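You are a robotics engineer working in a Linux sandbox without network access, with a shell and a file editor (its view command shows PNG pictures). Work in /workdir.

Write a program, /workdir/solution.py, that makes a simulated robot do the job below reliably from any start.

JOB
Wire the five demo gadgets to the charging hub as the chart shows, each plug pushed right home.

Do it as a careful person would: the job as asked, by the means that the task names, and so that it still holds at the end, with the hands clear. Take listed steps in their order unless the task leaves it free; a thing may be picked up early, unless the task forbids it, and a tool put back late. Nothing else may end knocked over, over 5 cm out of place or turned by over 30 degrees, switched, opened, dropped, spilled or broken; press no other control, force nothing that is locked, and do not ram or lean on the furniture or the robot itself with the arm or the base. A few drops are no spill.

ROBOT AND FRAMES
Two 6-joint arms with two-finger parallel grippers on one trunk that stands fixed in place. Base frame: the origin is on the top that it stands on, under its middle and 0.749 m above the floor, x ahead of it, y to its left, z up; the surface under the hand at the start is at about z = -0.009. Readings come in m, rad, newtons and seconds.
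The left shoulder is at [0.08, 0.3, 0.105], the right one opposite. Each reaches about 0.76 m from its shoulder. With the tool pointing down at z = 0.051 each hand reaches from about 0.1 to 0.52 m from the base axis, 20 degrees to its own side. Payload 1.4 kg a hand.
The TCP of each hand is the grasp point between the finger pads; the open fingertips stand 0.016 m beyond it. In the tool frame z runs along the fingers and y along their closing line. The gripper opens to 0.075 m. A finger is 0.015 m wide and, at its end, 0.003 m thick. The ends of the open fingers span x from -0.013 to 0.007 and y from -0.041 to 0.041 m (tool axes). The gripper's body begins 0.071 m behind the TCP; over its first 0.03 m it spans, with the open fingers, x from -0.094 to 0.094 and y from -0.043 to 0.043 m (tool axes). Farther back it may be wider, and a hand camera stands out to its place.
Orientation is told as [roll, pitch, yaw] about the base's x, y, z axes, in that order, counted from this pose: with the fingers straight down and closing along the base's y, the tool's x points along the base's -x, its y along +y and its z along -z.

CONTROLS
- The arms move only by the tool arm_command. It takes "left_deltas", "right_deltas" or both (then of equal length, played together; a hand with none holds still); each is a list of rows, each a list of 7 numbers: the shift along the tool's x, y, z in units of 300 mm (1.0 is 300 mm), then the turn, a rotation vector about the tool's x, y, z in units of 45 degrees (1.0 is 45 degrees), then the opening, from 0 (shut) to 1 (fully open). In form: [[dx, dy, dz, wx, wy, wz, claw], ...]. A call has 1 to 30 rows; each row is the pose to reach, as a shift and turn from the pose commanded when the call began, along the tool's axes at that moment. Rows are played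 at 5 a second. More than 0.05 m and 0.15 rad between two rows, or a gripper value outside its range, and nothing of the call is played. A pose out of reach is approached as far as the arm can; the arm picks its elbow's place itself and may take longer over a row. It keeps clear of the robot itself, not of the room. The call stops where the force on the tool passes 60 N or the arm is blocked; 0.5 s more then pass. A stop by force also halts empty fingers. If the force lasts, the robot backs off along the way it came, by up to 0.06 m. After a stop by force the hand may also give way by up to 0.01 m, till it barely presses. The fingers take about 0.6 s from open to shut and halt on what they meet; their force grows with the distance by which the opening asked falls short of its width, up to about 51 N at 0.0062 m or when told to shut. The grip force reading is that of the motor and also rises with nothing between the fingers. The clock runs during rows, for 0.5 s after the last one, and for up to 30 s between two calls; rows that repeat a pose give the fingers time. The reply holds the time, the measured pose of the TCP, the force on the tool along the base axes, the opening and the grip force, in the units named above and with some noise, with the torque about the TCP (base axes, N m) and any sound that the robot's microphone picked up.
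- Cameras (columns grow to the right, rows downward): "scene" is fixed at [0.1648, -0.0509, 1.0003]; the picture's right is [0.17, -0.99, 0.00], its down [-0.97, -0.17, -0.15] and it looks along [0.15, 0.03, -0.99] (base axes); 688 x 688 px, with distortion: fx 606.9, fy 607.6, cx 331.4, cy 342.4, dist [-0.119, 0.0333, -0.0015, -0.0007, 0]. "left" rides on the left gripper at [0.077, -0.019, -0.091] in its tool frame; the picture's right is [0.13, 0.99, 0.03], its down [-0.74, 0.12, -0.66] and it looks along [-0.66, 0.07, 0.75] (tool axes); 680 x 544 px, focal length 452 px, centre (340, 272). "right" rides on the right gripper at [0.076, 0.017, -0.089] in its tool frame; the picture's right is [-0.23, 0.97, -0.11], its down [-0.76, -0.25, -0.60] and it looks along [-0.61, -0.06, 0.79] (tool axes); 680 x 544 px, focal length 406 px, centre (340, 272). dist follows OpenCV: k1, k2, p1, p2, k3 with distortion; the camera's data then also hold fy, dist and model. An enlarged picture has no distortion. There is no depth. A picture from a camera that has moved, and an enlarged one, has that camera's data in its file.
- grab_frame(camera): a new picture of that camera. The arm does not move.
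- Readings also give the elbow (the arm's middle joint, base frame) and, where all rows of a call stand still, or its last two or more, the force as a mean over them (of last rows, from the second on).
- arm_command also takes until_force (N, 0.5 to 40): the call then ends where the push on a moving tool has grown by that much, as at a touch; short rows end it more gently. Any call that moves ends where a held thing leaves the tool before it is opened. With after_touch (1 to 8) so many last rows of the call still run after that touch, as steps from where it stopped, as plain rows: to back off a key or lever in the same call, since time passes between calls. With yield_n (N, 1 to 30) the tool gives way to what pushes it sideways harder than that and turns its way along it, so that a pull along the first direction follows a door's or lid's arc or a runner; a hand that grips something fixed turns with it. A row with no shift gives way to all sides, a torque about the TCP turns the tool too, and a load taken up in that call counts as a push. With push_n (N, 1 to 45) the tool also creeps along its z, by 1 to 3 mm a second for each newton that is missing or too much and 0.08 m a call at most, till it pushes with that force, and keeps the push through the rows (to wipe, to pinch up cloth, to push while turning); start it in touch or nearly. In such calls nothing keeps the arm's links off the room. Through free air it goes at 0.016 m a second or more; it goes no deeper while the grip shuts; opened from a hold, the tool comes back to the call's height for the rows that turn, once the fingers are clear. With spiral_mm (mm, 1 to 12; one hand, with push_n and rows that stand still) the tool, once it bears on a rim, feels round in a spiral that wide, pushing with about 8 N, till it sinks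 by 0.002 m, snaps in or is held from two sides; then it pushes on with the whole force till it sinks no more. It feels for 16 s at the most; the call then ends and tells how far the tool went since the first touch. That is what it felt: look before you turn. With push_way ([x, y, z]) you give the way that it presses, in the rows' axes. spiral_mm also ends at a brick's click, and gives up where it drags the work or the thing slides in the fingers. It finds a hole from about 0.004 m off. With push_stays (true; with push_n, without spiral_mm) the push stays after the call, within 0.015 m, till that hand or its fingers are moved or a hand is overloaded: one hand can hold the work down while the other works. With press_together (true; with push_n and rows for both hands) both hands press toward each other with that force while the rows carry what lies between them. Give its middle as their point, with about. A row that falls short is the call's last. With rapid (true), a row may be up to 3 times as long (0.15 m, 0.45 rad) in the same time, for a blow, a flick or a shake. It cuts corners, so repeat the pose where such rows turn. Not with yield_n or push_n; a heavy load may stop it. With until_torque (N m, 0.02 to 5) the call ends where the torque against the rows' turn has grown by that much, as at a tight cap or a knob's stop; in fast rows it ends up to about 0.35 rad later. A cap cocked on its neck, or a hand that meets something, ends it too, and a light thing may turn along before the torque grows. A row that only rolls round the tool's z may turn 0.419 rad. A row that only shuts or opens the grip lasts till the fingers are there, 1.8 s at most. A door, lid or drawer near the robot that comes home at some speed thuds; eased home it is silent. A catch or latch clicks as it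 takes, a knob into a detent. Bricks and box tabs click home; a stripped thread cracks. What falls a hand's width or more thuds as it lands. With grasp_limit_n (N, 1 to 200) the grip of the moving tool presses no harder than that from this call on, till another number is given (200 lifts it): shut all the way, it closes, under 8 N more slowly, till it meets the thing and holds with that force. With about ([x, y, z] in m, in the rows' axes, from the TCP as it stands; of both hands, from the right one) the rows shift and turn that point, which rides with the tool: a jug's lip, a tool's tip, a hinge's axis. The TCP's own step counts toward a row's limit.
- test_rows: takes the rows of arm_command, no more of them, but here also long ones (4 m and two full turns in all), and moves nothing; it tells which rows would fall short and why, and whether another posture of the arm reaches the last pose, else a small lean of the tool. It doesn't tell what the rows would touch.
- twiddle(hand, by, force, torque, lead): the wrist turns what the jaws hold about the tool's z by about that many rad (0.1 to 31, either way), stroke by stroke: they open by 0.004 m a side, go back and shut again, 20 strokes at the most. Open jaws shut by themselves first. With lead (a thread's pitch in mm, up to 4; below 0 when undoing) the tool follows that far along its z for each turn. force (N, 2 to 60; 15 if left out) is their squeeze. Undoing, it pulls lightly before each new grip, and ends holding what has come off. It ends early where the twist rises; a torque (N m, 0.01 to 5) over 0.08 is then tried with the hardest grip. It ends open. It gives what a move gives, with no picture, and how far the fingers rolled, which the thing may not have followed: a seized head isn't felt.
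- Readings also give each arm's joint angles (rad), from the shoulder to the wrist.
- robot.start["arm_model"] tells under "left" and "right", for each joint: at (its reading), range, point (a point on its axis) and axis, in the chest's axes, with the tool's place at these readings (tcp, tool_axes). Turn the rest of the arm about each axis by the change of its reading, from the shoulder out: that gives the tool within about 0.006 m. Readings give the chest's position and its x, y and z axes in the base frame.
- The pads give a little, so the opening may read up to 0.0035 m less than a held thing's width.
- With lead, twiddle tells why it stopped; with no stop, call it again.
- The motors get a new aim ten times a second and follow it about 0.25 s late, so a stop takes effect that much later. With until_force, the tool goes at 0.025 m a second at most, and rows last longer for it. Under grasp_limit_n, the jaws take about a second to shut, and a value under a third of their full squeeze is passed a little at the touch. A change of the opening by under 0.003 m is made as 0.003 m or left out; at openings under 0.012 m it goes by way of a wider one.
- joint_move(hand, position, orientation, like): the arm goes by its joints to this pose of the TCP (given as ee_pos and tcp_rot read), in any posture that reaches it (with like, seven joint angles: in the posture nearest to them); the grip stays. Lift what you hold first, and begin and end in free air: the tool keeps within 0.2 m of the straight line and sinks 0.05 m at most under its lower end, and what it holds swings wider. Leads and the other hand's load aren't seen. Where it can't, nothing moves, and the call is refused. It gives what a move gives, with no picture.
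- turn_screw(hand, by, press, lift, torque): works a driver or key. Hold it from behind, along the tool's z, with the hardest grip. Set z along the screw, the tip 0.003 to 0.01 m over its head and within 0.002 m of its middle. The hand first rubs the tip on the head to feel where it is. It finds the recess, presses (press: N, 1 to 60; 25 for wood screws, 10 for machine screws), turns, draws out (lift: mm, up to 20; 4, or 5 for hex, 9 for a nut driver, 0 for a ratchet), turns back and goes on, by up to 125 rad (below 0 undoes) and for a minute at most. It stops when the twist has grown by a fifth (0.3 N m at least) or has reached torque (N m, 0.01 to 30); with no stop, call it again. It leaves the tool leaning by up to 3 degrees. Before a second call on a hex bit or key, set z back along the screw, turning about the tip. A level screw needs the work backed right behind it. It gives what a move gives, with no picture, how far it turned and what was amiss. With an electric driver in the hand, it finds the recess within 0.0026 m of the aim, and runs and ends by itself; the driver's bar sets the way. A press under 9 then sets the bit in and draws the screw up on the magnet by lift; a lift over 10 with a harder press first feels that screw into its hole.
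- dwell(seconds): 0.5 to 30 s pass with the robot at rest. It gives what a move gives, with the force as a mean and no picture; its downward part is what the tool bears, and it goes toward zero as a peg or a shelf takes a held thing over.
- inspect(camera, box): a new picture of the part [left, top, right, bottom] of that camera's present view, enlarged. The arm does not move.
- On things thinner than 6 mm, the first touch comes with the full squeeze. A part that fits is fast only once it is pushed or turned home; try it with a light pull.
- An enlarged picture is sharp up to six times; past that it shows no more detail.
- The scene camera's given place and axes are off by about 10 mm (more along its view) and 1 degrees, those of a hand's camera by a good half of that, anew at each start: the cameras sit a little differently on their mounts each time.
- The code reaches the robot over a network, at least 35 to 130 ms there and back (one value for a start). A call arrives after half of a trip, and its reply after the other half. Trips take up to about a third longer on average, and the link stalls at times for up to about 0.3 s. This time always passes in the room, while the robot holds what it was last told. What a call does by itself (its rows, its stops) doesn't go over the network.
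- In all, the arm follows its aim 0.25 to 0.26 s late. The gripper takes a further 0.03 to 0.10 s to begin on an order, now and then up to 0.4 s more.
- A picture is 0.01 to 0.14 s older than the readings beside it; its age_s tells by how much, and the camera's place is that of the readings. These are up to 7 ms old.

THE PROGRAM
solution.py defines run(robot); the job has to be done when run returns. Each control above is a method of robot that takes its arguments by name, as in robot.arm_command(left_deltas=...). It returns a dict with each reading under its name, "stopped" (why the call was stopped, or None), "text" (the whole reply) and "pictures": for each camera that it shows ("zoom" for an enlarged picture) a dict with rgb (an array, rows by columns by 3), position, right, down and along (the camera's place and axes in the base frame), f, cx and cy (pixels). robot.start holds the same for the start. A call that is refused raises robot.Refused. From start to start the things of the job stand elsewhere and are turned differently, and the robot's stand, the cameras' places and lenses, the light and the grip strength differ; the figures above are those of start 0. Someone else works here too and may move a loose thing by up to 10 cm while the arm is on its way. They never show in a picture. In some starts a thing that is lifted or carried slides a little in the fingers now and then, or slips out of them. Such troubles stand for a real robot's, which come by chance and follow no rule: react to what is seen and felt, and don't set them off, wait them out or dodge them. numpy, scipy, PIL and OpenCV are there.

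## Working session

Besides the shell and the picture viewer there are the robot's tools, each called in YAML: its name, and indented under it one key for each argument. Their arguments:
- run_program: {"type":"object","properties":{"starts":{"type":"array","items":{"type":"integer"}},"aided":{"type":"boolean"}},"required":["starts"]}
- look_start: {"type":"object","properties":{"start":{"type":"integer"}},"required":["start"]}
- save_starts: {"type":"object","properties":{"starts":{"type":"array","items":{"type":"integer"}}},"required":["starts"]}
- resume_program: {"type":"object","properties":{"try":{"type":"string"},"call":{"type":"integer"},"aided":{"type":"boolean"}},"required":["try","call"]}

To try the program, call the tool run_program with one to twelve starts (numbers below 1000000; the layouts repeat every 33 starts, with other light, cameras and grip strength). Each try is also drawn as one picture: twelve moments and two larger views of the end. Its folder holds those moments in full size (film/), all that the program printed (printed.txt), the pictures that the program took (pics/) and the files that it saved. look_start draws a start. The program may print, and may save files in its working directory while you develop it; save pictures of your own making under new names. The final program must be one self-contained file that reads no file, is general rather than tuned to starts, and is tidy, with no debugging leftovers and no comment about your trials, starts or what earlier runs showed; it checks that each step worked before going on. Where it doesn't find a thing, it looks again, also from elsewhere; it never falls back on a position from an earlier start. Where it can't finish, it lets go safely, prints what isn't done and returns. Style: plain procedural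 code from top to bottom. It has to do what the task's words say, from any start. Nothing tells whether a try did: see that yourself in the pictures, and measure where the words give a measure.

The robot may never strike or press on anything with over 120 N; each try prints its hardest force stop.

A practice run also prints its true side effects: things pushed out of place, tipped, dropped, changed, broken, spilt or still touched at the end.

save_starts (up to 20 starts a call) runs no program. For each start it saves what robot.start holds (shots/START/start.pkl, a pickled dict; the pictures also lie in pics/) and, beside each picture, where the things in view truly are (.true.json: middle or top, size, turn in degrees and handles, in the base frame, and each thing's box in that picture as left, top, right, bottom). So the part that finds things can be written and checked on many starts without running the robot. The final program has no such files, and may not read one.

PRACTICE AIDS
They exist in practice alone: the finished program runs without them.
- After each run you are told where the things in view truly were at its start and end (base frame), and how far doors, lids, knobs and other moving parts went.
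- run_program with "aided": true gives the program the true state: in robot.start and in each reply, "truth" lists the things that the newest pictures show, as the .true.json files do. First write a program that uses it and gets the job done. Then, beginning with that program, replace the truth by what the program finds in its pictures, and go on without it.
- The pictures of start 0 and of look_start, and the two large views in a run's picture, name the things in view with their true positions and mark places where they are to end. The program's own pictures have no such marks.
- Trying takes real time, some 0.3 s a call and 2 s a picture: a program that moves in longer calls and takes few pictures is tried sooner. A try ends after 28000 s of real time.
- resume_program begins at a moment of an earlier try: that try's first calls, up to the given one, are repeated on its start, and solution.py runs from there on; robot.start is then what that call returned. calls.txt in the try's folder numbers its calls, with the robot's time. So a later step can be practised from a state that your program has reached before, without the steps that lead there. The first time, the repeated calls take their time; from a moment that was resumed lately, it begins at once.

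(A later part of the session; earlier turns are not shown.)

```bash
cd /workdir && cat src/b_arm.py src/h_motion.py src/h_true.py
```

```text
# ---------------------------------------------------------------- arms

def make_arm(robot, name):
    """Link lengths, joint zeros and present state of one arm."""
    model = robot.start["arm_model"][name]
    chest = np.array(robot.start["chest position"])
    point, axis = np.array(model["point"]) + chest, np.array(model["axis"])
    tcp, axes = np.array(model["tcp"]) + chest, np.array(model["tool_axes"]).T
    wrist = point[6] + axis[6] * ((point[5] - point[6]) @ axis[6])
    arm = {
        "robot": robot, "name": name, "side": np.sign(point[0, 1]), "base": point[0] * [1, 1, 0],
        "shoulder": (np.linalg.norm((point[1] - point[0])[:2]), point[1, 2]),
        "links": np.linalg.norm(np.diff([point[1], point[3], point[4], wrist], axis=0), axis=1),
        "wrist": axes.T @ (wrist - tcp), "range": np.array(model["range"]), "zero": np.zeros(7),
        "sign": np.sign([axis[0, 2], -1, 0, -1, -1, axis[5, 0], axis[6, 2]]),
        "opening": FULL_OPENING, "heard": "", "lean": np.eye(3), "leans": [], "camera shift": np.zeros(3),
        "errors": np.zeros(7), "overreach": 0.0,
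    }
    arm["zero"] = np.array(model["at"]) - joint_angles(arm, tcp, axes)
    note_readings(arm, robot.start)
    arm["aim"] = arm["p"], arm["R"]
    arm["camera"] = moved(robot.start["pictures"][name], inverse(arm["aim"]))
    return arm


def note_readings(arm, reply):
    name = arm["name"]
    R = Rotation.from_euler("xyz", reply[name + "_tcp_rot"]).as_matrix() @ FINGERS_DOWN
    arm["p"], arm["R"] = offset_pose(arm, (np.array(reply[name + "_ee_pos"]), R), arm["errors"])
    arm["gap"] = reply[name + "_gripper_width"]
    arm["force"] = np.array(reply[name + "_contact_force"])
    arm["t"] = reply["t"]
    arm["heard"] += " ".join(line for line in reply["text"].splitlines() if line.startswith("heard"))


def joint_angles(arm, p, R):
    """Joint angles for a tool pose, or None beyond the arm's length."""
    w = p + R @ arm["wrist"] - arm["base"]
    yaw = np.arctan2(w[1], w[0])
    c, s = np.cos(yaw), np.sin(yaw)
    L = np.array([[c, s, 0], [-s, c, 0], [0, 0, 1]]) @ R
    side, dip = np.arcsin(np.clip(L[1, 2], -1, 1)), np.arctan2(L[2, 2], L[0, 2])
    upper, fore, link = arm["links"]
    r = np.hypot(w[0], w[1]) - link * np.cos(dip) - arm["shoulder"][0]
    z = w[2] - link * np.sin(dip) - arm["shoulder"][1]
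    cosine = (r * r + z * z - upper * upper - fore * fore) / (2 * upper * fore)
    if abs(cosine) > 1:
        return None
    bend = -np.arccos(cosine)
    lift = np.arctan2(z, r) - np.arctan2(fore * np.sin(bend), upper + fore * cosine)
    ahead = np.array([-np.sin(dip), 0, np.cos(dip)])
    roll = np.arctan2(-ahead @ L[:, 1], -ahead @ L[:, 0])
    return arm["zero"] + arm["sign"] * np.array([yaw, lift, 0, bend, dip - lift - bend, side, roll])


def tool_pose(arm, q):
    yaw, lift, _, bend, nod, side, roll = (q - arm["zero"]) * arm["sign"]
    slopes = np.cumsum([lift, bend, nod])
    dip = slopes[2]
    wrist = [arm["shoulder"][0] + arm["links"] @ np.cos(slopes), 0, arm["shoulder"][1] + arm["links"] @ np.sin(slopes)]
    z = np.array([np.cos(side) * np.cos(dip), np.sin(side), np.cos(side) * np.sin(dip)])
    x = turn(-z * roll) @ [np.sin(dip), 0, -np.cos(dip)]
    R = turn(UP * yaw) @ np.column_stack([x, np.cross(z, x), z])
    return turn(UP * yaw) @ wrist + arm["base"] - R @ arm["wrist"], R


def offset_pose(arm, pose, offsets):
    """The tool's pose with the joints turned on by these angles."""
    q = joint_angles(arm, *pose)
    return pose if q is None else tool_pose(arm, q + offsets)


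def joint_margin(arm, p, R):
    """Angle left to the nearest joint limit; negative out of reach."""
    q = joint_angles(arm, p, R)
    if q is None:
        return -1.0
    spare = np.minimum(q - arm["range"][:, 0], arm["range"][:, 1] - q)
    return min(spare[arm["sign"] != 0].min(), q[3] - arm["zero"][3] - 0.3)


def as_rows(arm, poses):
    """The arguments that send the arm through these poses."""
    (p0, R0), *poses = (offset_pose(arm, pose, -arm["errors"]) for pose in [arm["aim"]] + poses)
    rows = [np.r_[R0.T @ (p - p0) / 0.3, turn_vector(R0.T @ R) / (45 * DEG), arm["opening"] / FULL_OPENING].tolist()
            for p, R in poses]
    return {arm["name"] + "_deltas": rows}


def can_follow(arm, poses):
    some = poses[::-(len(poses) // 30 + 1)][::-1]
    return arm["name"] + " hand would fall short" not in arm["robot"].test_rows(**as_rows(arm, some))["text"]


def play(arm, poses, opening=None):
    """Move through the poses. False if the robot stopped short."""
    if opening is not None:
        arm["opening"] = opening
    for first in range(0, len(poses), 30):
        part = poses[first:first + 30]
        try:
            reply = arm["robot"].arm_command(**as_rows(arm, part))
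        except arm["robot"].Refused:
            print("STOPPED refused")  # DEV
            return False
        note_readings(arm, reply)
        if reply["stopped"] or "out of reach" in reply["text"]:
            print("STOPPED", [l[l.find("("):][:70] for l in reply["text"].splitlines() if "stopped" in l or "out of reach" in l], mm(arm["p"], 0))  # DEV
            arm["aim"] = arm["p"], arm["R"]
            return False
        arm["aim"] = part[-1]
    return True


def line(start, end, step):
    """Poses along a straight line, at most one step apart."""
    (p0, R0), (p1, R1) = start, end
    w = turn_vector(R1 @ R0.T)
    count = int(max(np.linalg.norm(p1 - p0) / step, np.linalg.norm(w) / 0.125)) + 1
    return [(p0 + (p1 - p0) * k / count, turn(w * k / count) @ R0) for k in range(1, count + 1)]


def move(arm, p, R=None, step=0.03, opening=None):
    return play(arm, line(arm["aim"], (p, arm["aim"][1] if R is None else R), step), opening)


def swing(arm, start, end, step):
    """Poses of a long move: the wrist turns joint by joint, the tool keeps as straight as the joints allow."""
    q0, q1 = joint_angles(arm, *start), joint_angles(arm, *end)
    if q0 is None or q1 is None:
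        return line(start, end, step)
    parts = np.linspace(0, 1, 241)[1:]
    arc = [tool_pose(arm, q0 + (q1 - q0) * t) for t in parts]
    least = min(joint_margin(arm, *start), joint_margin(arm, *end), 0.06) - 0.02
    for straight in (1.0, 0.7, 0.4, 0.0):
        path = [(p + straight * (start[0] + (end[0] - start[0]) * t - p), R) for t, (p, R) in zip(parts, arc)]
        if all(joint_margin(arm, *pose) > least for pose in path[::12]):
            break
    poses = [start]
    for pose, (p, R) in zip(path, path[1:]):
        if np.linalg.norm(p - poses[-1][0]) > step or np.linalg.norm(R - poses[-1][1]) > 0.18:
            poses.append(pose)
    return poses[1:] + [end]


# ---------------------------------------------------------------- moving about

def obstacles(world, arm):
    """Boxes to keep the hand out of, each a pose with its lowest and highest corner."""
    base = UP * world["table"], np.diag([1.0, arm["side"], 1.0])
    boxes = [(base, *box) for box in STAND_BOXES]
    if "rig" in world:
        rig = world["rig"]
        frame, half = (rig["origin"], rig["axes"]), 2.6 * rig["pitch"]
        boxes += [(frame, *box) for box in RIG_BOXES + [([0, -half, -1], [0.06, half, HUB_HEIGHT])]]
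        for job in world["jobs"]:
            if job["done"]:
                boxes.append((frame, job["socket"] - [0.04, 0.008, 1], job["socket"] + [0, 0.008, 0.005]))
    return boxes


def clearance(world, arm, poses, gap):
    """For each pose, the least distance between the hand and the obstacles."""
    p, R = map(np.array, zip(*poses))
    eye = arm["camera"]["position"] + arm["camera shift"] - 0.012 * arm["camera"]["along"]
    finger = FINGER_BALLS + [0, gap / 2, 0, 0]
    balls = np.vstack([finger, finger * [1, -1, 1, 1], HAND_BALLS, np.r_[eye, 0.018], np.r_[arm["wrist"], 0.04]])
    centres = p[:, None] + balls[:, :3] @ R.transpose(0, 2, 1)
    wrist = centres[:, -1:]
    motor, forearm = wrist + 0.065 * outward(arm, wrist) + 0.02 * UP, wrist - 0.08 * outward(arm, wrist) + 0.08 * UP
    centres, radii = np.hstack([centres, motor, forearm]), np.r_[balls[:, 3], 0.045, 0.04]
    least = np.full(len(p), np.inf)
    for (origin, axes), low, high in obstacles(world, arm):
        local = (centres - origin) @ axes
        beyond = np.maximum(low - local, local - high)
        distance = np.linalg.norm(np.maximum(beyond, 0), axis=2) + np.minimum(beyond.max(2), 0)
        least = np.minimum(least, (distance - radii).min(1))
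    return least


def raised(pose, height=CARRY_HEIGHT):
    return np.maximum(pose[0], [-np.inf, -np.inf, height]), pose[1]


def outward(arm, point):
    return unit((point - arm["base"]) * [1, 1, 0])


def routes(world, arm, goal, height=CARRY_HEIGHT):
    """Ways that rise, cross to above the goal and come down; the one that keeps the hand clearest first."""
    start, end = raised(arm["aim"], height), raised(goal, height)
    middle = np.array([0.26, 0.1 * arm["side"], 0.0])
    inward = [(p + np.clip(middle - p, -0.06, 0.06) * [1, 1, 0], R) for p, R in (start, end)]
    ways = []
    for stops in ([], inward[:1], inward[1:], inward, [(p + 0.04 * UP, R) for p, R in inward]):
        points = [start] + stops + [end]
        poses = [pose for a, b in zip(points, points[1:]) for pose in swing(arm, a, b, 0.035)]
        if min(joint_margin(arm, *pose) for pose in poses) > 0 or not stops:
            tight = np.maximum(0.03 - clearance(world, arm, poses, arm["gap"]), 0)
            ways.append((tight.max() + 0.002 * len(stops), poses))
    if min(r[0] for r in ways) > 0.028: print("TIGHT ROUTE", mm([r[0] for r in ways]))  # DEV
    ways.sort(key=lambda way: way[0])
    return [line(arm["aim"], start, 0.025) + across + line(end, goal, 0.02)
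            for tight, across in ways if tight <= max(ways[0][0], 0.028)]


def within_reach(world, arm, pose):
    """Whether the robot lets the hand go to the pose, even a little lower and nearer to itself."""
    goal = pose[0] - 0.012 * outward(arm, pose[0]) - [0.006, 0, 0.01], pose[1]
    return any(can_follow(arm, way) for way in routes(world, arm, goal))


def get_clear(world, arm):
    """Take a short step in whichever way the robot allows, when the arm is too near its body to go on."""
    p, R = arm["aim"]
    steps = [(p + 0.035 * turn(UP * way * DEG) @ outward(arm, p) + rise * UP, turn(UP * swivel) @ R)
             for rise in (0.025, 0.005) for swivel in (0, 0.3, -0.3) for way in (0, 50, -50, 100, -100)]
    room = np.minimum(clearance(world, arm, [(p, R)] + steps, arm["gap"]), 0.005)
    for step, after in zip(steps, room[1:]):
        if after >= room[0] and can_follow(arm, line((p, R), step, 0.045)):
            return move(arm, *step, 0.045)


def travel(world, arm, goal, opening=None, height=CARRY_HEIGHT):
    """Go to the goal by the first route that the robot allows. False if the hand didn't get there."""
    for _ in range(3):
        ways = routes(world, arm, goal, height)
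        way = next((way for way in ways if can_follow(arm, way)), None)
        if way or can_follow(arm, ways[0][:len(ways[0]) // 2]) or not get_clear(world, arm):
            return play(arm, way or ways[0], opening)
        print("GOT CLEAR")  # DEV
    return False


def park(world, arm):
    """Take the hand out to its own side, clear of the table and of the view from above."""
    goal = np.array([0.17, 0.5 * arm["side"], 0.15]), attitude(0.5 * arm["side"], 0.2)
    for height in (CARRY_HEIGHT, 0.13, 0.16):
        if np.linalg.norm(arm["p"] - goal[0]) > 0.03:
            travel(world, arm, goal, height=height)
            if np.linalg.norm(arm["p"] - goal[0]) > 0.015:
                print("PARK OFF", mm(arm["p"] - goal[0]))  # DEV
                arm["aim"] = arm["p"], arm["R"]


def place_of(arm, point):
    return arm["p"] + arm["R"] @ point


def close_in(arm, pose, opening):
    """Come to just over a grasp, allowing for how far the hand hangs under its aim."""
    move(arm, pose[0] + UP * (0.02 + max(arm["aim"][0][2] - arm["p"][2], 0)), pose[1], 0.012, opening)


def lower(arm, pose, beyond):
    """Let the fingertips down to this pose and so much beyond, or until something stops them."""
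    goal = pose[0] + pose[1] @ FINGER_HEEL - beyond * UP
    p = arm["aim"][0] + (arm["aim"][1] - pose[1]) @ FINGER_HEEL
    log = []  # DEV
    for count in range(16):
        error = goal - place_of(arm, FINGER_HEEL)
        over_it = count > 1 or np.linalg.norm(error[:2]) < max(0.002, -error[2] - 0.014)
        p = p + error * [0.8, 0.8, 0] + UP * over_it * np.clip(0.6 * error[2], -0.006, -0.003)
        move(arm, p, pose[1], 0.005)
        height = (place_of(arm, FINGER_HEEL) - goal)[2]
        log.append(mm(place_of(arm, FINGER_HEEL) - goal))  # DEV
        stalled = over_it and count > 0 and height > -error[2] - 0.0007
        if height < 0 or arm["p"][2] - p[2] > (0.007 if stalled else 0.019):
            break
    print("  lower", log[0], [x[2] for x in log], log[-1], mm(arm["p"][2] - p[2]))  # DEV


def wound_up(arm, pose, point, force):
    """The aim that winds up the joints' springs so that a point of the tool, held at this pose, pushes with this force."""
    q = joint_angles(arm, *pose)
    if q is None:
        return pose
    places = np.array([chain(tool_pose(arm, q + change), (point, np.eye(3)))[0] for change in 1e-5 * np.eye(8, 7)])
    levers = (places[:7] - places[7]) / 1e-5
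    low, high = arm["range"].T
    return tool_pose(arm, np.clip(q + levers @ force / JOINT_STIFFNESS, low + 0.02, high - 0.02))


def through(poses):
    return [pose for start, end in zip(poses, poses[1:]) for pose in line(start, end, 0.025)]


def poke(arm, pose, tip, way):
    """Back off, run in to the pose and lean on what is there. Returns how far the tip ends from its place."""
    p, R = pose[0] + arm["lag"], pose[1]
    run_in = [(p - way * back * MM, R) for back in (16, 16, 10, 5, 2, 0)]
    play(arm, through([arm["aim"]] + run_in + [wound_up(arm, (p, R), tip, force * way) for force in (1, 2)]))
    error = place_of(arm, tip) - pose[0] - R @ tip
    arm["lag"] = arm["lag"] - 0.55 * np.clip(error - way * (error @ way), -0.004, 0.004)
    return error
# ---------------------------------------------------------------- truing up the arms

def vivid_points(image, places):
    """The places of a picture's strongly coloured pixels, and their hues as points on a circle."""
    hue, saturation = hue_and_saturation(cv2.GaussianBlur(image, (0, 0), 0.7))
    vivid = saturation > 0.4
    return places[vivid], 0.06 * np.column_stack([np.cos(hue[vivid] * DEG), np.sin(hue[vivid] * DEG)])


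def on_table(eye, sights, height):
    return eye + sights * (height - eye[2]) / np.minimum(sights[:, 2:], -0.05)


def joint_errors(rig, tiles, views):
    """Match the leads in the hands' pictures (a list for each arm) to the leads as seen from above.

    Returns the errors of the arms' joint readings and the pose that corrects the camera above.
    """
    def among_leads(points):
        u, v, _ = ((points - rig["origin"]) @ rig["axes"]).T
        return (u < 0.02) & (np.abs(v) < 0.33) & (points[:, 0] > 0.1)

    points, hues = vivid_points(mosaic(tiles, TABLE_MAP), TABLE_MAP)
    tree, above, seen = KDTree(np.c_[points[:, :2], hues]), tiles[0]["position"], []
    for k, (arm, pictures) in enumerate(views):
        for picture in pictures:
            pixels, hues = vivid_points(picture["rgb"], np.indices(picture["rgb"].shape[1::-1]).T)
            sights = rays(picture, pixels)
            use = np.flatnonzero(among_leads(on_table(picture["position"], sights, 0)) & (sights[:, 2] < -0.5))
            use = use[::len(use) // 300 + 1]
            seen.append((k, arm, picture, sights[use], hues[use]))

    def misfit(x, reach):
        errors, (table, swivel), shift = np.split(x * CALIBRATION_SPREAD, [14, 16])
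        misses = []
        for k, arm, picture, sights, hues in seen:
            hand = picture["p"], picture["R"]
            p, R = chain(offset_pose(arm, hand, errors[7 * k:7 * k + 7]), inverse(hand))
            eye = p + R @ picture["position"]
            places = (on_table(eye, sights @ R.T, table) * [1, 1, 0] - shift) @ turn(UP * swivel)
            places = on_table(above, places - above, 0)[:, :2]
            apart = np.linalg.norm(places - points[tree.query(np.c_[places, hues])[1], :2], axis=1)
            misses.append(apart * -sights[:, 2] * 0.3 / (eye[2] - table))
        return np.r_[0.15 * np.sqrt(np.log1p((np.concatenate(misses) / reach) ** 2)) * (reach / 0.002) ** 0.5, x]

    x = np.zeros(len(CALIBRATION_SPREAD))
    for reach in (0.02, 0.008, 0.003):
        x = optimize.least_squares(lambda x: misfit(x - 10, reach), x + 10, diff_step=reach, max_nfev=15).x - 10
    print("calibration", dg((x * CALIBRATION_SPREAD)[:14]), mm((x * CALIBRATION_SPREAD)[14:]), np.mean(misfit(x, 0.002)[:-19] < 0.125).round(2))  # DEV
    errors, (_, swivel), shift = np.split(x * CALIBRATION_SPREAD, [14, 16])
    return errors.reshape(2, 7), (shift, turn(UP * swivel))


def table_views(world, arm):
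    """Pictures of the table from the hand, in several postures."""
    pictures = []
    for x, y, heading, tilt in VIEWPOINTS:
        pose = np.array([x, y * arm["side"], 0.14]), attitude(heading * DEG * arm["side"], tilt * DEG)
        if clearance(world, arm, [pose], FULL_OPENING)[0] > 0.035 and travel(world, arm, pose, FULL_OPENING):
            pictures.append(look(arm))
    park(world, arm)
    return pictures


def true_up(arm, errors):
    """From now on, allow for these errors of the joint readings in all of the arm's poses."""
    arm["aim"] = offset_pose(arm, arm["aim"], errors)
    arm["p"], arm["R"] = offset_pose(arm, (arm["p"], arm["R"]), errors)
    arm["range"] = arm["range"] + errors[:, None]
    arm["errors"] = errors
```

```bash
cd /workdir && cat lg.sh; sed -n 1,62p runs/035_start28/out.txt | cut -c1-230
```

```text
#!/bin/bash
# lg.sh RUN_startN [exclude-regex]
sed -n '/JOB/,$p' runs/$1/out.txt | grep -v -E "^\[[0-9 ]+\] +(${2:-XXXX})" | sed -E 's/^\[([0-9]+) [0-9]+\] +/\1 /; s/RESULT.* (True|False)/=> \1/' | cut -c1-${3:-220}
[15 17] tips [[2.5 -22.2 18.3] [2.5 20 18.5]] 1.0049 [0.4 1 -5.4]
[38 44] tips [[2.5 -20.6 22.8] [2.5 22 22.8]] 0.9938 [-0.5 -0.8 -8.5]
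[55 63] calibration [1.4 -0.2 0 0.1 -0.6 -0.6 0.8 0.2 0.8 0 0 1.4 1.8 -5.2] [-2.5 14.2 -20.4 -3.2 -3.7] 0.56
[55 63] rig [408 55.7 -4] -9.3 43.17
[58 71]   lean [-0.2 -0.8 0.6] [-0.2 -0.8 0.6]
[58 71] ports left [9.8 -6.2 -4.5] 0.76
[61 74]   lean [0.3 -1.8 0.4] [-0 -1.3 0.5]
[62 74]   gadget round [0.55 0.92] 5.9 [-2.1 -0.1] True
[63 74]   gadget small [1 0.52] 1.3 [-3.4 -1] True
[64 74]   gadget small [1 0.38] 2.7 [-0.9 0.6] True
[69 84]   lean [-0.3 0.3 1.5] [-0.3 0.3 1.5]
[69 84] ports right [4.5 -2 -2.8] 0.93
[72 88]   lean [-0.3 0.2 1.4] [-0.5 0.3 1.4]
[73 88]   gadget round [0.38 0.91] -2 [-2.4 2.2] True
[74 88]   gadget small [1 0.27] -7.6 [-4.3 2.4] True
[75 88]   gadget small [1 0.38] -3.5 [-1.2 1.7] True
[78 94] names [  46.   -1.  130. -138.  -93.] [1 2 -1 0 -2] [0.96 0.93 0.98 0.96 0.94] 0.26
[88 94] ORDER yl 1.5 yr -3.2 rl 5.5 gl -2.9 bl 1.5 pl -3.2 ps 3.9
[88 94] JOB yellow round turn 0 ([380 4] -92 12.6 1.67) truth ([382 2 -2] -91 88) ('tug' 'left' 3.67 [0 -20 0] ([300 222] -87.0))
[91 103]   cord at -1.5 0.81
[97 109]   lower [1 -1.4 36.2] [36.2 31.9 26.4 21.9 21.8] [0.8 -0.3 21.8] 11.7
[98 110]   cord gap 1.2
[106 119]   lower [1 0.5 37.2] [37.2 30.4 25.3 19.1 18.2 18] [-0 0.1 18] 13.9
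[108 122] RESULT the gadget end of lead 1 False
[116 127] ORDER yl 4 rl 5.5 gl -0.7 bl 1 pl -3.2 ps -2.1
[116 127] JOB purple large turn 0 ([421 179] 75 15.7 1.66) truth ([423 173 -4] 74 90) ('shift' 'left' 2.68 [0 0 0] ([338 245] 91.0))
[119 133]   spot [-12 -3 -6] [22 2 -1] 0.92 0.69
[122 136]   refit [0.5 -0.3 2] [1.3 -0.1 0.1] 0.77
[126 140]   lower [1.4 -0.8 18.2] [18.2 12.4 6 5.9] [-0.2 -0.3 5.9] 8.0
[127 141]   gap 0.0
[132 144]   refit [1.2 -3.2 -1] [0.7 -1.5 -6] 0.7
[138 150]   lower [2.7 -0.4 23] [23 21.2 14.2 9.4 7.2 7.1] [0.2 -0.8 7.1] 12.3
[139 151]   gap 0.0
[144 154]   refit [0.6 -1.4 0.9] [-0.3 0.5 0] 0.91
[150 159]   lower [0.3 -0.6 18.8] [18.8 18.3 12.9 7.4 6.3 6.3] [0 -0.2 6.3] 11.9
[151 160] STOPPED ['(left hand): the force on the tool passed its limit at 60 N (the readi'] [419 170 12]
[151 160]   gap 0.0
[155 164] RESULT the hub end of lead 5 False
[163 168] ORDER yl 4.1 rl 5.5 gl -0.7 bl 1 pl -3.2 ps -2.4
[163 168] JOB purple large turn 1 ([426 179] 68 15.8 1.66) truth ([428 173 -4] 67 90) ('shift' 'left' 3.53 [0 0 0] ([342 270] 91.0))
[166 175]   spot [-12 -6 -6] [22 3 -1] 0.83 0.62
[169 177]   refit [1.3 -0.4 0] [1.1 -2.2 0.3] 0.66
[174 182]   lower [-1.1 -0.7 16.8] [16.8 16.2 9.4 6.8 6.6] [0 0 6.6] 12.5
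[175 184]   gap 0.0
[180 186]   refit [0.5 3 1.1] [0.3 1.1 0.4] 0.67
[186 192]   lower [4.5 -1.6 16.8] [16.8 12.5 11.2 8 5.7 5.6] [0 -0.7 5.6] 11.5
[187 193]   gap 0.0
[192 196]   refit [1.2 5.5 0.3] [-0.7 0.3 3.2] 0.63
[198 202]   lower [6.2 -1.3 22.6] [22.6 13.5 12 8.8 5.2 5.1] [-0.1 -0.1 5.1] 10.4
[199 202] STOPPED ['(left hand): the force on the tool passed its limit at 60 N (the readi'] [420 172 13]
[199 202]   gap odd 9.9 1.6
[200 202]   lay flat -55.0
[211 215]   lower [-0.4 0.9 32] [32 27.8 21.5 15.3 15.1 14.5] [2 -0.5 14.5] 10.1
[213 218] RESULT the hub end of lead 5 False
[225 221] ORDER yl 4.1 rl 5.5 gl -0.7 bl 1.1 pl -3.2 ps -2.4
[225 221] JOB purple large turn 2 ([425 181] 67 15.8 1.67) truth ([428 175 -4] 67 90) ('tug' 'right' 3.85 [0 -20 0] ([137 22] 66.0))
[228 230]   cord at -1 0.77
[235 237]   lower [-0.8 1.5 33.5] [33.5 30.1 24 18.8 17.5 17.2] [0.1 -0.1 17.2] 13.2
[236 238]   cord gap 1.2
[243 246]   lower [-1 0.8 32.3] [32.3 28.7 23.2 19.8 19.4] [-0.4 0.6 19.4] 9.4
[245 249] RESULT the hub end of lead 5 False
[252 254] ORDER yl 4.1 rl 5.5 gl -1.3 bl 2.8 ps 3.6
```

```bash
cd /workdir && sed -n 36,62p runs/035_start24/out.txt | cut -c1-230; cat dev/v.py; cat dev/t4.py; cat dev/tail.py
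```

```text
[124 149]   refit [0.6 0.1 -0.9] [1.4 -2.9 0.1] 0.92
[130 154]   lower [-2.2 -0 18.3] [18.3 13.8 7.8 2.8 0.1 -0.3] [-0 -0 -0.3] 5.6
[131 156]   lay flat 0
[142 166]   lower [1.5 -0.6 35.7] [35.7 30.6 24.6 18.6 15.5 15.1] [0.2 -0.3 15.1] 11.0
[144 169] RESULT the hub end of lead 5 False
[150 173] ORDER yl 1.4 rl 5.5 gl -2.5 bs 3.9 ps 1.6
[150 173] JOB green large turn 0 ([425 142] 60 13.6 1.6) truth ([427 144 -5] 59 90) ('shift' 'left' 2.17 [0 0 180] ([279 152] -90.0))
[153 181]   spot [-3 -2 -5] [11 -14 1] 0.86 0.54
[156 183]   refit [0.8 -0.5 -0.3] [3 1.2 0.2] 0.78
[161 188]   lower [0.4 -0.9 20.8] [20.8 14.5 8.1 6.1 6] [-0.6 -0 6] 10.9
[162 189] STOPPED ['(left hand): the force on the tool passed its limit at 65 N (the readi'] [424 137 16]
[162 189]   gap 0.0
[167 191]   refit [3.5 -1.9 2.6] [1 0.7 0.3] 0.06
[169 194] RESULT the hub end of lead 3 False
[177 200] ORDER yl 1.4 rl 5.5 gl -4.4 bs 3.8 ps 1.5
[177 200] JOB green large turn 1 ([437 135] 49 13.9 1.61) truth ([438 136 -5] 49 90) ('tug' 'right' 4.14 [0 -20 0] ([165 -62] 53.0))
[180 206]   cord at -2 0.72
[187 214]   lower [0.3 0.1 30] [30 25.8 21.8 20.3 19.3 18.8] [0.2 0.4 18.8] 14.8
[188 215]   cord gap 0.0
[190 218] RESULT the hub end of lead 3 False
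[207 222] ORDER yl 1.4 rl 5.5 gl -4.4 bs 3.8 ps 1.5
[207 222] JOB green large turn 2 ([438 139] 50 13.8 1.61) truth ([439 140 -5] 50 90) ('tug' 'left' 4.72 [31 -0 177] ([126 44] -129.0))
[210 232]   cord at -0.5 0.72
[217 239]   lower [0.4 0.6 38.9] [38.9 33.9 26.8 20 18.6 18.4] [0.1 0.2 18.4] 14.4
[218 241]   cord gap 0.0
[220 243] RESULT the hub end of lead 3 False
[226 250] ORDER yl 1.4 rl 5.5 gl -4.4 bs 3.8 ps 1.5
"""v.py RUN n1 n2 ... : redo and draw the dumps with these call numbers"""
exec(open('/workdir/dev/env.py').read())
def redo(f):
    tag=f.split('_')[-1][:-4]; d=ld(f); lab=f.split('/')[-1][:-4].lstrip('0')
    if tag in('held','refit'):
        pic,hue,size,start=d
        sp=np.r_[0.005,0.002,0.004,np.array([3,8,3])*DEG] if tag=='held' else np.r_[0.006,0.006,0.006,np.array([4,3,4])*DEG]
        a=fit_plug(pic,hue,size,start,start,sp,gripper_mask(pic,0.001))[2]; lab+=' %.2f'%a
    elif tag=='first':
        pic,rig,kind,sc,e=d; lab+=' %.2f'%find_socket(pic,rig,kind,sc,e,0.017)[1]
    elif tag=='table':
        return bgr(mosaic(d['tiles'],TABLE_MAP)[:544,140:820])
    else: pic=d if isinstance(d,dict) else d[0]
    return drawfit(pic,lab)
if __name__=='__main__':
    ims=[]
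    for a in sys.argv[1:]:
        if 'start' in a: run=a; continue
        if a[0]=='c': cols=int(a[1:]); continue
        for f in sorted(glob.glob('/workdir/runs/%s/%04d_*.pkl'%(run,int(a)))): ims.append(cv2.resize(redo(f),(680,544)))
    cols=globals().get('cols',min(len(ims),3)); w=min(680,1500//cols)
    ims=[cv2.resize(i,(w,w*4//5),interpolation=cv2.INTER_AREA) for i in ims]; ims+=[ims[0]*0]*(-len(ims)%cols)
    cv2.imwrite('/tmp/v.png',np.vstack([np.hstack(ims[i:i+cols]) for i in range(0,len(ims),cols)]))
"""t4.py RUN n ... : redo look_from_above + plan on table dumps and draw"""
exec(open('/workdir/dev/env.py').read())
COL='yrgbp'
can_follow=lambda *a:True
def load_world(run,n):
    f=[f for f in P(run,'table') if int(f.split('/')[-1][:4])<=n][-1]; w=ld(f)
    w['arms']=[dict(a,aim=(np.array([0.17,0.5*a['side'],0.15]),attitude(0.5*a['side'],0.2)),gap=0.03) for a in arms0(int(run.split('start')[1])%33)]; w['layers']=lead_layers(w['tiles'],w['rig'],w['hues']); w['plugs']=[[] for _ in range(5)]
    for j in w['jobs']: j.setdefault('plug',None); j['misses']=[m for m in j['misses'] if isinstance(m[1],str) and int(run[:3])>28]
    note_plugs(w,w['layers'],w['tiles'][0]['position']); return w
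def show(w,label,plan=True):
    S=1.25; im=cv2.resize(bgr(mosaic(w['tiles'],TABLE_MAP)),None,fx=S,fy=S,interpolation=cv2.INTER_CUBIC); px=lambda p:tuple((table_cells(p)*S).astype(int).tolist())
    pend=[j for j in w['jobs'] if not j['done']]; loose=[j['lead'] for j in pend if j['kind']=='large']
    for j in pend:
        if j['plug']: cv2.putText(im,j['kind'][0].upper()+('?' if not j['plug']['score'] else ''),px(j['plug']['centre']),0,0.5,(255,255,255),1)
    pend=[j for j in pend if its_turn(w,j) or hemmed_in(w,j)]
    if pend and plan:
        j=min(pend,key=lambda j:awkwardness(w,j)); t=time.time(); st=j['plug'] and plan_step(w,j)
        print(label,*['%s%s %.1f<%s'%(COL[k['lead']],k['kind'][0],awkwardness(w,k),''.join(COL[l] for l in range(5) if l!=k['lead'] and k['plug'] and lies_under(w,k,l))) for k in pend],'=>',COL[j['lead']],st and (st['action'],st['arm']['name'],round(float(st['cost']),2),dg(roll_of(st['spot']))),round(time.time()-t,1))
        if j['plug']:
            for q in j['plug']['cord']: cv2.circle(im,px(q),1,(255,255,255),-1)
        if st and 'lay' in st:
            pl=chain(st['lay'],inverse(st['grip'])); cv2.line(im,px(st['spot'][0]),px(pl[0]),(0,0,0),1); cv2.arrowedLine(im,px(pl[0]),px(pl[0]+0.025*pl[1][:,0]),(255,255,0),2)
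    c=px(w['rig']['origin']); im=np.pad(im,((100,100),(100,100),(0,0)))[c[1]+30:c[1]+430,c[0]+100-375:c[0]+100+375].copy(); cv2.putText(im,label,(5,390),0,0.7,(0,255,255),2); return im
if __name__=='__main__':
    ims=[]
    for a in sys.argv[1:]:
        if 'start' in a: run=a
        else: ims.append(show(load_world(run,int(a)),run[9:]+' '+a))
    ims+=[ims[0]*0]*(len(ims)%2); cv2.imwrite('/tmp/v.png',np.vstack([np.hstack(ims[i:i+2]) for i in range(0,len(ims),2)]))


import builtins, pickle, traceback
_N = [0, 0.0]
def print(*a): builtins.print('[%d %.0f]' % tuple(_N), ' '.join(map(str, a)).replace(',', '').replace('.0 ', ' ').replace('.0]', ']'), file=open('out.txt', 'a'))
def mm(v, d=1): return np.round(np.asarray(v) * 1000, d).tolist()
def dg(v, d=1): return np.round(np.degrees(v), d).tolist()
def dump(name, x): pickle.dump(x, open('%04d_%s.pkl' % (_N[0], name), 'wb'))
class _Spy:
    def __init__(s, r): s._r = r; s.start = r.start; s.truth = {}
    def __getstate__(s): return {}
    def __getattr__(s, n):
        if n.startswith('_'): raise AttributeError(n)
        f = getattr(s._r, n)
        if n == 'Refused' or not callable(f): return f
        def g(**k):
            x = f(**k); _N[0] += 1; _N[1] = x.get('t', _N[1])
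            for t in x.get('truth') or []: s.truth[t['name']] = t
            for l in x['text'].splitlines():
                if l.startswith('heard'): print(l)
            return x
        return g
_run = run
def run(robot):
    np.set_printoptions(precision=4, suppress=True, linewidth=200)
    try: _run(_Spy(robot))
    except SystemExit: print("LIMIT")
    except Exception: print(traceback.format_exc()); builtins.print(traceback.format_exc()[-200:])

COL=['yellow','red','green','blue','purple']
def tru(world, job):
    t = world['robot'].truth.get('%s %s plug' % (COL[job['lead']], job['kind']))
    return t and (mm(t['centre'], 0), round((t['yaw'] + 270) % 360 - 180), t['tilt'])
def spy(world, arm, job, tag):
    if not SPY or tag != 'stuck': return ''
    dump(tag, look(arm, place_of(arm, FINGER_HEEL) - 0.005 * UP, 2.2))
    return tru(world, job)
def report(world, job, step, pending):
    if _N[1] > LIMIT: raise SystemExit
    plug = job['plug']; print('ORDER', *['%s%s %.1f' % (COL[j['lead']][0], j['kind'][0], awkwardness(world, j)) for j in pending])
    print('JOB', COL[job['lead']], job['kind'], 'turn', job['turns'], plug and (mm(plug['centre'][:2], 0), dg(plug['heading'], 0), mm(plug['width']), round(float(plug['score']), 2)), 'truth', tru(world, job),
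          step and (step['action'], step['arm']['name'], round(float(step['cost']), 2), dg(turn_vector(step['grip'][1] @ FINGERS_DOWN), 0), step.get('lay') and (mm(step['lay'][0][:2], 0), dg(np.arctan2(-step['lay'][1][0, 1], step['lay'][1][1, 1]), 0))))
SPY=1; LIMIT=1600; GADGETS_FIRST=0
```

```bash
cd /workdir && python3 dev/v.py 035_start28 116 119 122 128 035_start24 150 153 156 163 c4
```

```text
(no output)
```

View /tmp/v.png

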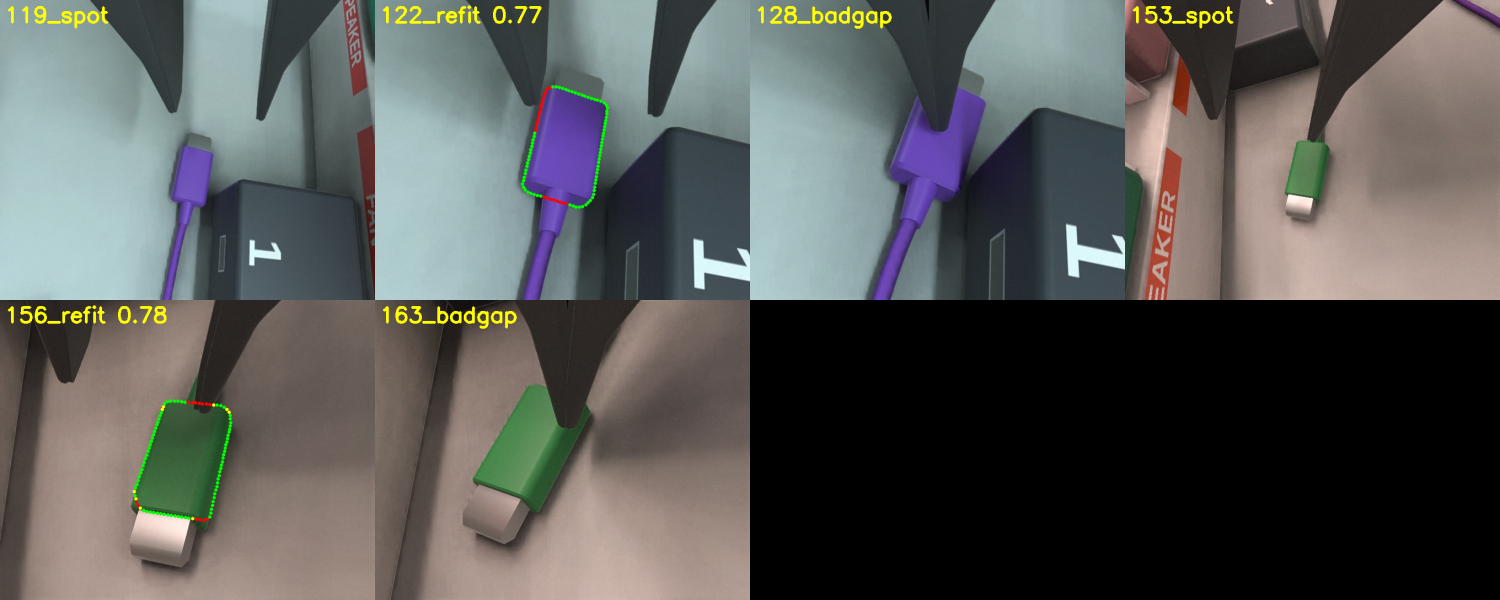

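```bash
cd /workdir && for r in runs/03[235]_start*; do echo -n "$(basename $r): "; grep -o "cord gap [0-9.]*" $r/out.txt | awk '{printf "%s ",$3}'; echo -n " | "; grep -o "held .* gap 1[45][0-9.]*" $r/out.txt | head -2 | awk '{printf "%s ",$NF}'; echo; done; ./lg.sh 035_start24 'ORDER|refit|lean|lower|poke|sight|close' 200 | awk '$1>=226 && $1<=505'
```

```text
032_start27: 0.0 0.0 1.3 2.1 0.6 1.3 0.2 0.4 0.0 1.3  | 14.3 14.3 
032_start29: 1.9  | 15.1 15.1 
032_start31: 1.0  | 14.8 14.8 
032_start4:  | 14.2 14.2 
032_start5:  | 
032_start6:  | 14.3 14.3 
032_start7: 0.0 1.9 1.9 3.5 1.6  | 15 15 
032_start8:  | 14.8 14.8 
033_start1: 1.1  | 14.4 14.4 
033_start10: 2.6 3.8  | 14.4 14.4 
033_start12: 1.9  | 15 15 
033_start13: 0.0 0.0 0.0  | 14.4 14.4 
033_start15: 4.8 2.7  | 15.3 15.3 
033_start16: 2.2 1.9  | 14.4 14.4 
033_start19: 0.0 1.4  | 15.1 14.8 
033_start20: 2.5 2.4 1.4 0.0  | 14.8 14.8 
033_start22: 1.2  | 14.8 14.8 
033_start23: 1.6 1.1  | 14.9 14.9 
033_start3: 1.6  | 15.6 15.6 
033_start9: 0.8  | 14.8 14.8 
035_start2: 0.0 1.5 3.4  | 14.4 14.4 
035_start20: 0.7  | 14.8 14.8 
035_start24: 0.0 0.0 0.0 2.0 0.8 1.7 1.3 1.7  | 14.6 14.6 
035_start26: 0.7  | 14.5 14.5 
035_start27: 0.6 0.0 1.5 0.6  | 14.3 14.3 
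035_start28: 1.2 1.2 1.5  | 15.3 15.3 
035_start3: 1.2  | 15.6 15.6 
035_start30:  | 14.3 14.3 
035_start32: 2.0 2.4 1.6 0.8 2.0 1.2 2.0 1.4  | 14.6 14.6 
035_start5: 2.2 0.4 1.1 0.0 1.5 0.7  | 14.8 14.8 
035_start7:  | 15 15 
226 JOB green large turn 3 ([435 138] 52 13.8 1.62) truth ([437 140 -5] 51 90) ('shift' 'left' 3.67 [0 0 180] ([304 147] -90.0))
229 spot [-3 -1 -5] [12 -14 1] 0.81 0.58
238 gap 0.0
245 => False
253 JOB green large turn 4 ([447 127] 35 14.3 1.62) truth ([448 128 -5] 36 90) ('tug' 'right' 4.92 [0 -20 0] ([163 -51] 56.0))
256 cord at -2.5 0.72
263 cord gap 0.0
265 => False
271 JOB yellow large turn 0 ([267 206] 71 16.2 1.72) truth ([267 209 -5] 70 90) ('plug in' 'right' 0.64 [0 -42 0] None)
274 spot [5 -4 4] [3 -0 0] 0.9 0.58
286 held [-6.6 0 -6.4] [0.2 -41.5 -0.7] 0.56 gap 14.3 0.941
290 held [-6.5 0.1 -6.4] [0.4 -41.4 -0.5] 0.56 gap 14.3 0.941
291 socket [7 0 0.7] 0.99
302 heard: snap
303 push home (2 11.6 0 -0.5) (2 8.3 -0 -1.1) 
306 => True
311 JOB yellow round turn 0 ([205 -112] -93 11.5 1.65) truth ([204 -109 -4] -94 90) ('plug in' 'left' 0 [0 -40 0] None)
314 spot [3 -3 6] [-2 -2 -2] 0.91 0
328 held [-7.8 -0 -7.1] [0.5 -40.4 0.4] 0.42 gap 9.8 0.96
332 held [-7.9 -0 -7] [0.1 -40.5 0.5] 0.41 gap 9.8 0.961
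333 socket [3 -1.5 -2.1] 0.9
340 heard: snap
341 push home (2 11.6 0.6 1.7) (2 9.3 0.1 -0.6) 
344 => True
355 JOB purple small turn 0 ([342 -129] -70 12 1.46) truth ([341 -126 -5] -72 88) ('drag' 'left' 4.05 [31 -0 177] ([312 255] -90.0))
358 spot [-3 -3 -2] [-1 -14 1] 0.82 0.65
378 => False
384 JOB purple small turn 1 ([335 -92] -84 11.9 1.51) truth ([335 -89 -4] -83 88) ('shift' 'right' 3.43 [0 0 180] ([283 -129] 150.0))
387 spot [-5 4 -7] [-8 -10 -1] 0.82 0.72
398 lay flat 0
410 => False
419 JOB green large turn 5 ([426 122] 50 14 1.61) truth ([427 123 -5] 50 90) ('shift' 'right' 3.51 [0 -38 0] ([264 195] 90.0))
422 spot [8 -3 -0] [22 1 0] 0.87 0.51
435 gap 0.0
447 gap 0.0
459 gap 0.0
463 => False
473 JOB green large turn 6 ([434 113] 35 14.1 1.6) truth ([435 115 -5] 34 90) ('drag' 'right' 5.43 [31 -0 177] ([84 -32] 70.0))
476 spot [-8 2 -2] [-9 4 1] 0.81 0.68
495 => False
505 JOB purple small turn 2 ([151 -36] -101 12.8 1.53) truth ([151 -30 -3] -101 90) ('shift' 'left' 1.6 [0 -38 0] ([266 -120] -30.0))
```

```bash
cd /workdir && ls runs/035_start24/*.pkl | sed 's/.*\///' | awk -F_ '$1>=170 && $1<=470' | tr '\n' ' '; ls runs/035_start24/pics | sed -n 1,400p | tr '\n' ' ' | cut -c1-600; python3 dev/v.py 035_start24 177 232 239 243 425 436 440 448 c4
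```

```text
0173_table.pkl 0194_table.pkl 0224_table.pkl 0229_spot.pkl 0232_refit.pkl 0239_badgap.pkl 0243_refit.pkl 0249_table.pkl 0269_table.pkl 0274_spot.pkl 0277_refit.pkl 0286_held.pkl 0290_held.pkl 0291_first.pkl 0295_close.pkl 0310_table.pkl 0314_spot.pkl 0317_refit.pkl 0328_held.pkl 0332_held.pkl 0333_first.pkl 0337_close.pkl 0348_table.pkl 0358_spot.pkl 0361_refit.pkl 0382_table.pkl 0387_spot.pkl 0390_refit.pkl 0415_table.pkl 0422_spot.pkl 0425_refit.pkl 0436_badgap.pkl 0440_refit.pkl 0448_badgap.pkl 0452_refit.pkl 0460_badgap.pkl 0467_table.pkl 000_left.json 000_left.png 000_right.json 000_right.png 000_scene.json 000_scene.png 008_zoom.json 008_zoom.png 009_zoom.json 009_zoom.png 010_zoom.json 010_zoom.png 014_zoom.json 014_zoom.png 017_zoom.json 017_zoom.png 020_left.json 020_left.png 024_left.json 024_left.png 027_left.json 027_left.png 031_left.json 031_left.png 034_left.json 034_left.png 041_zoom.json 041_zoom.png 044_zoom.json 044_zoom.png 047_right.json 047_right.png 051_right.json 051_right.png 054_right.json 054_right.png 058_right.json 058_right.png 061_right.json 061_right.png 068_left.json 068_left.png 071_left.json 071_l
```

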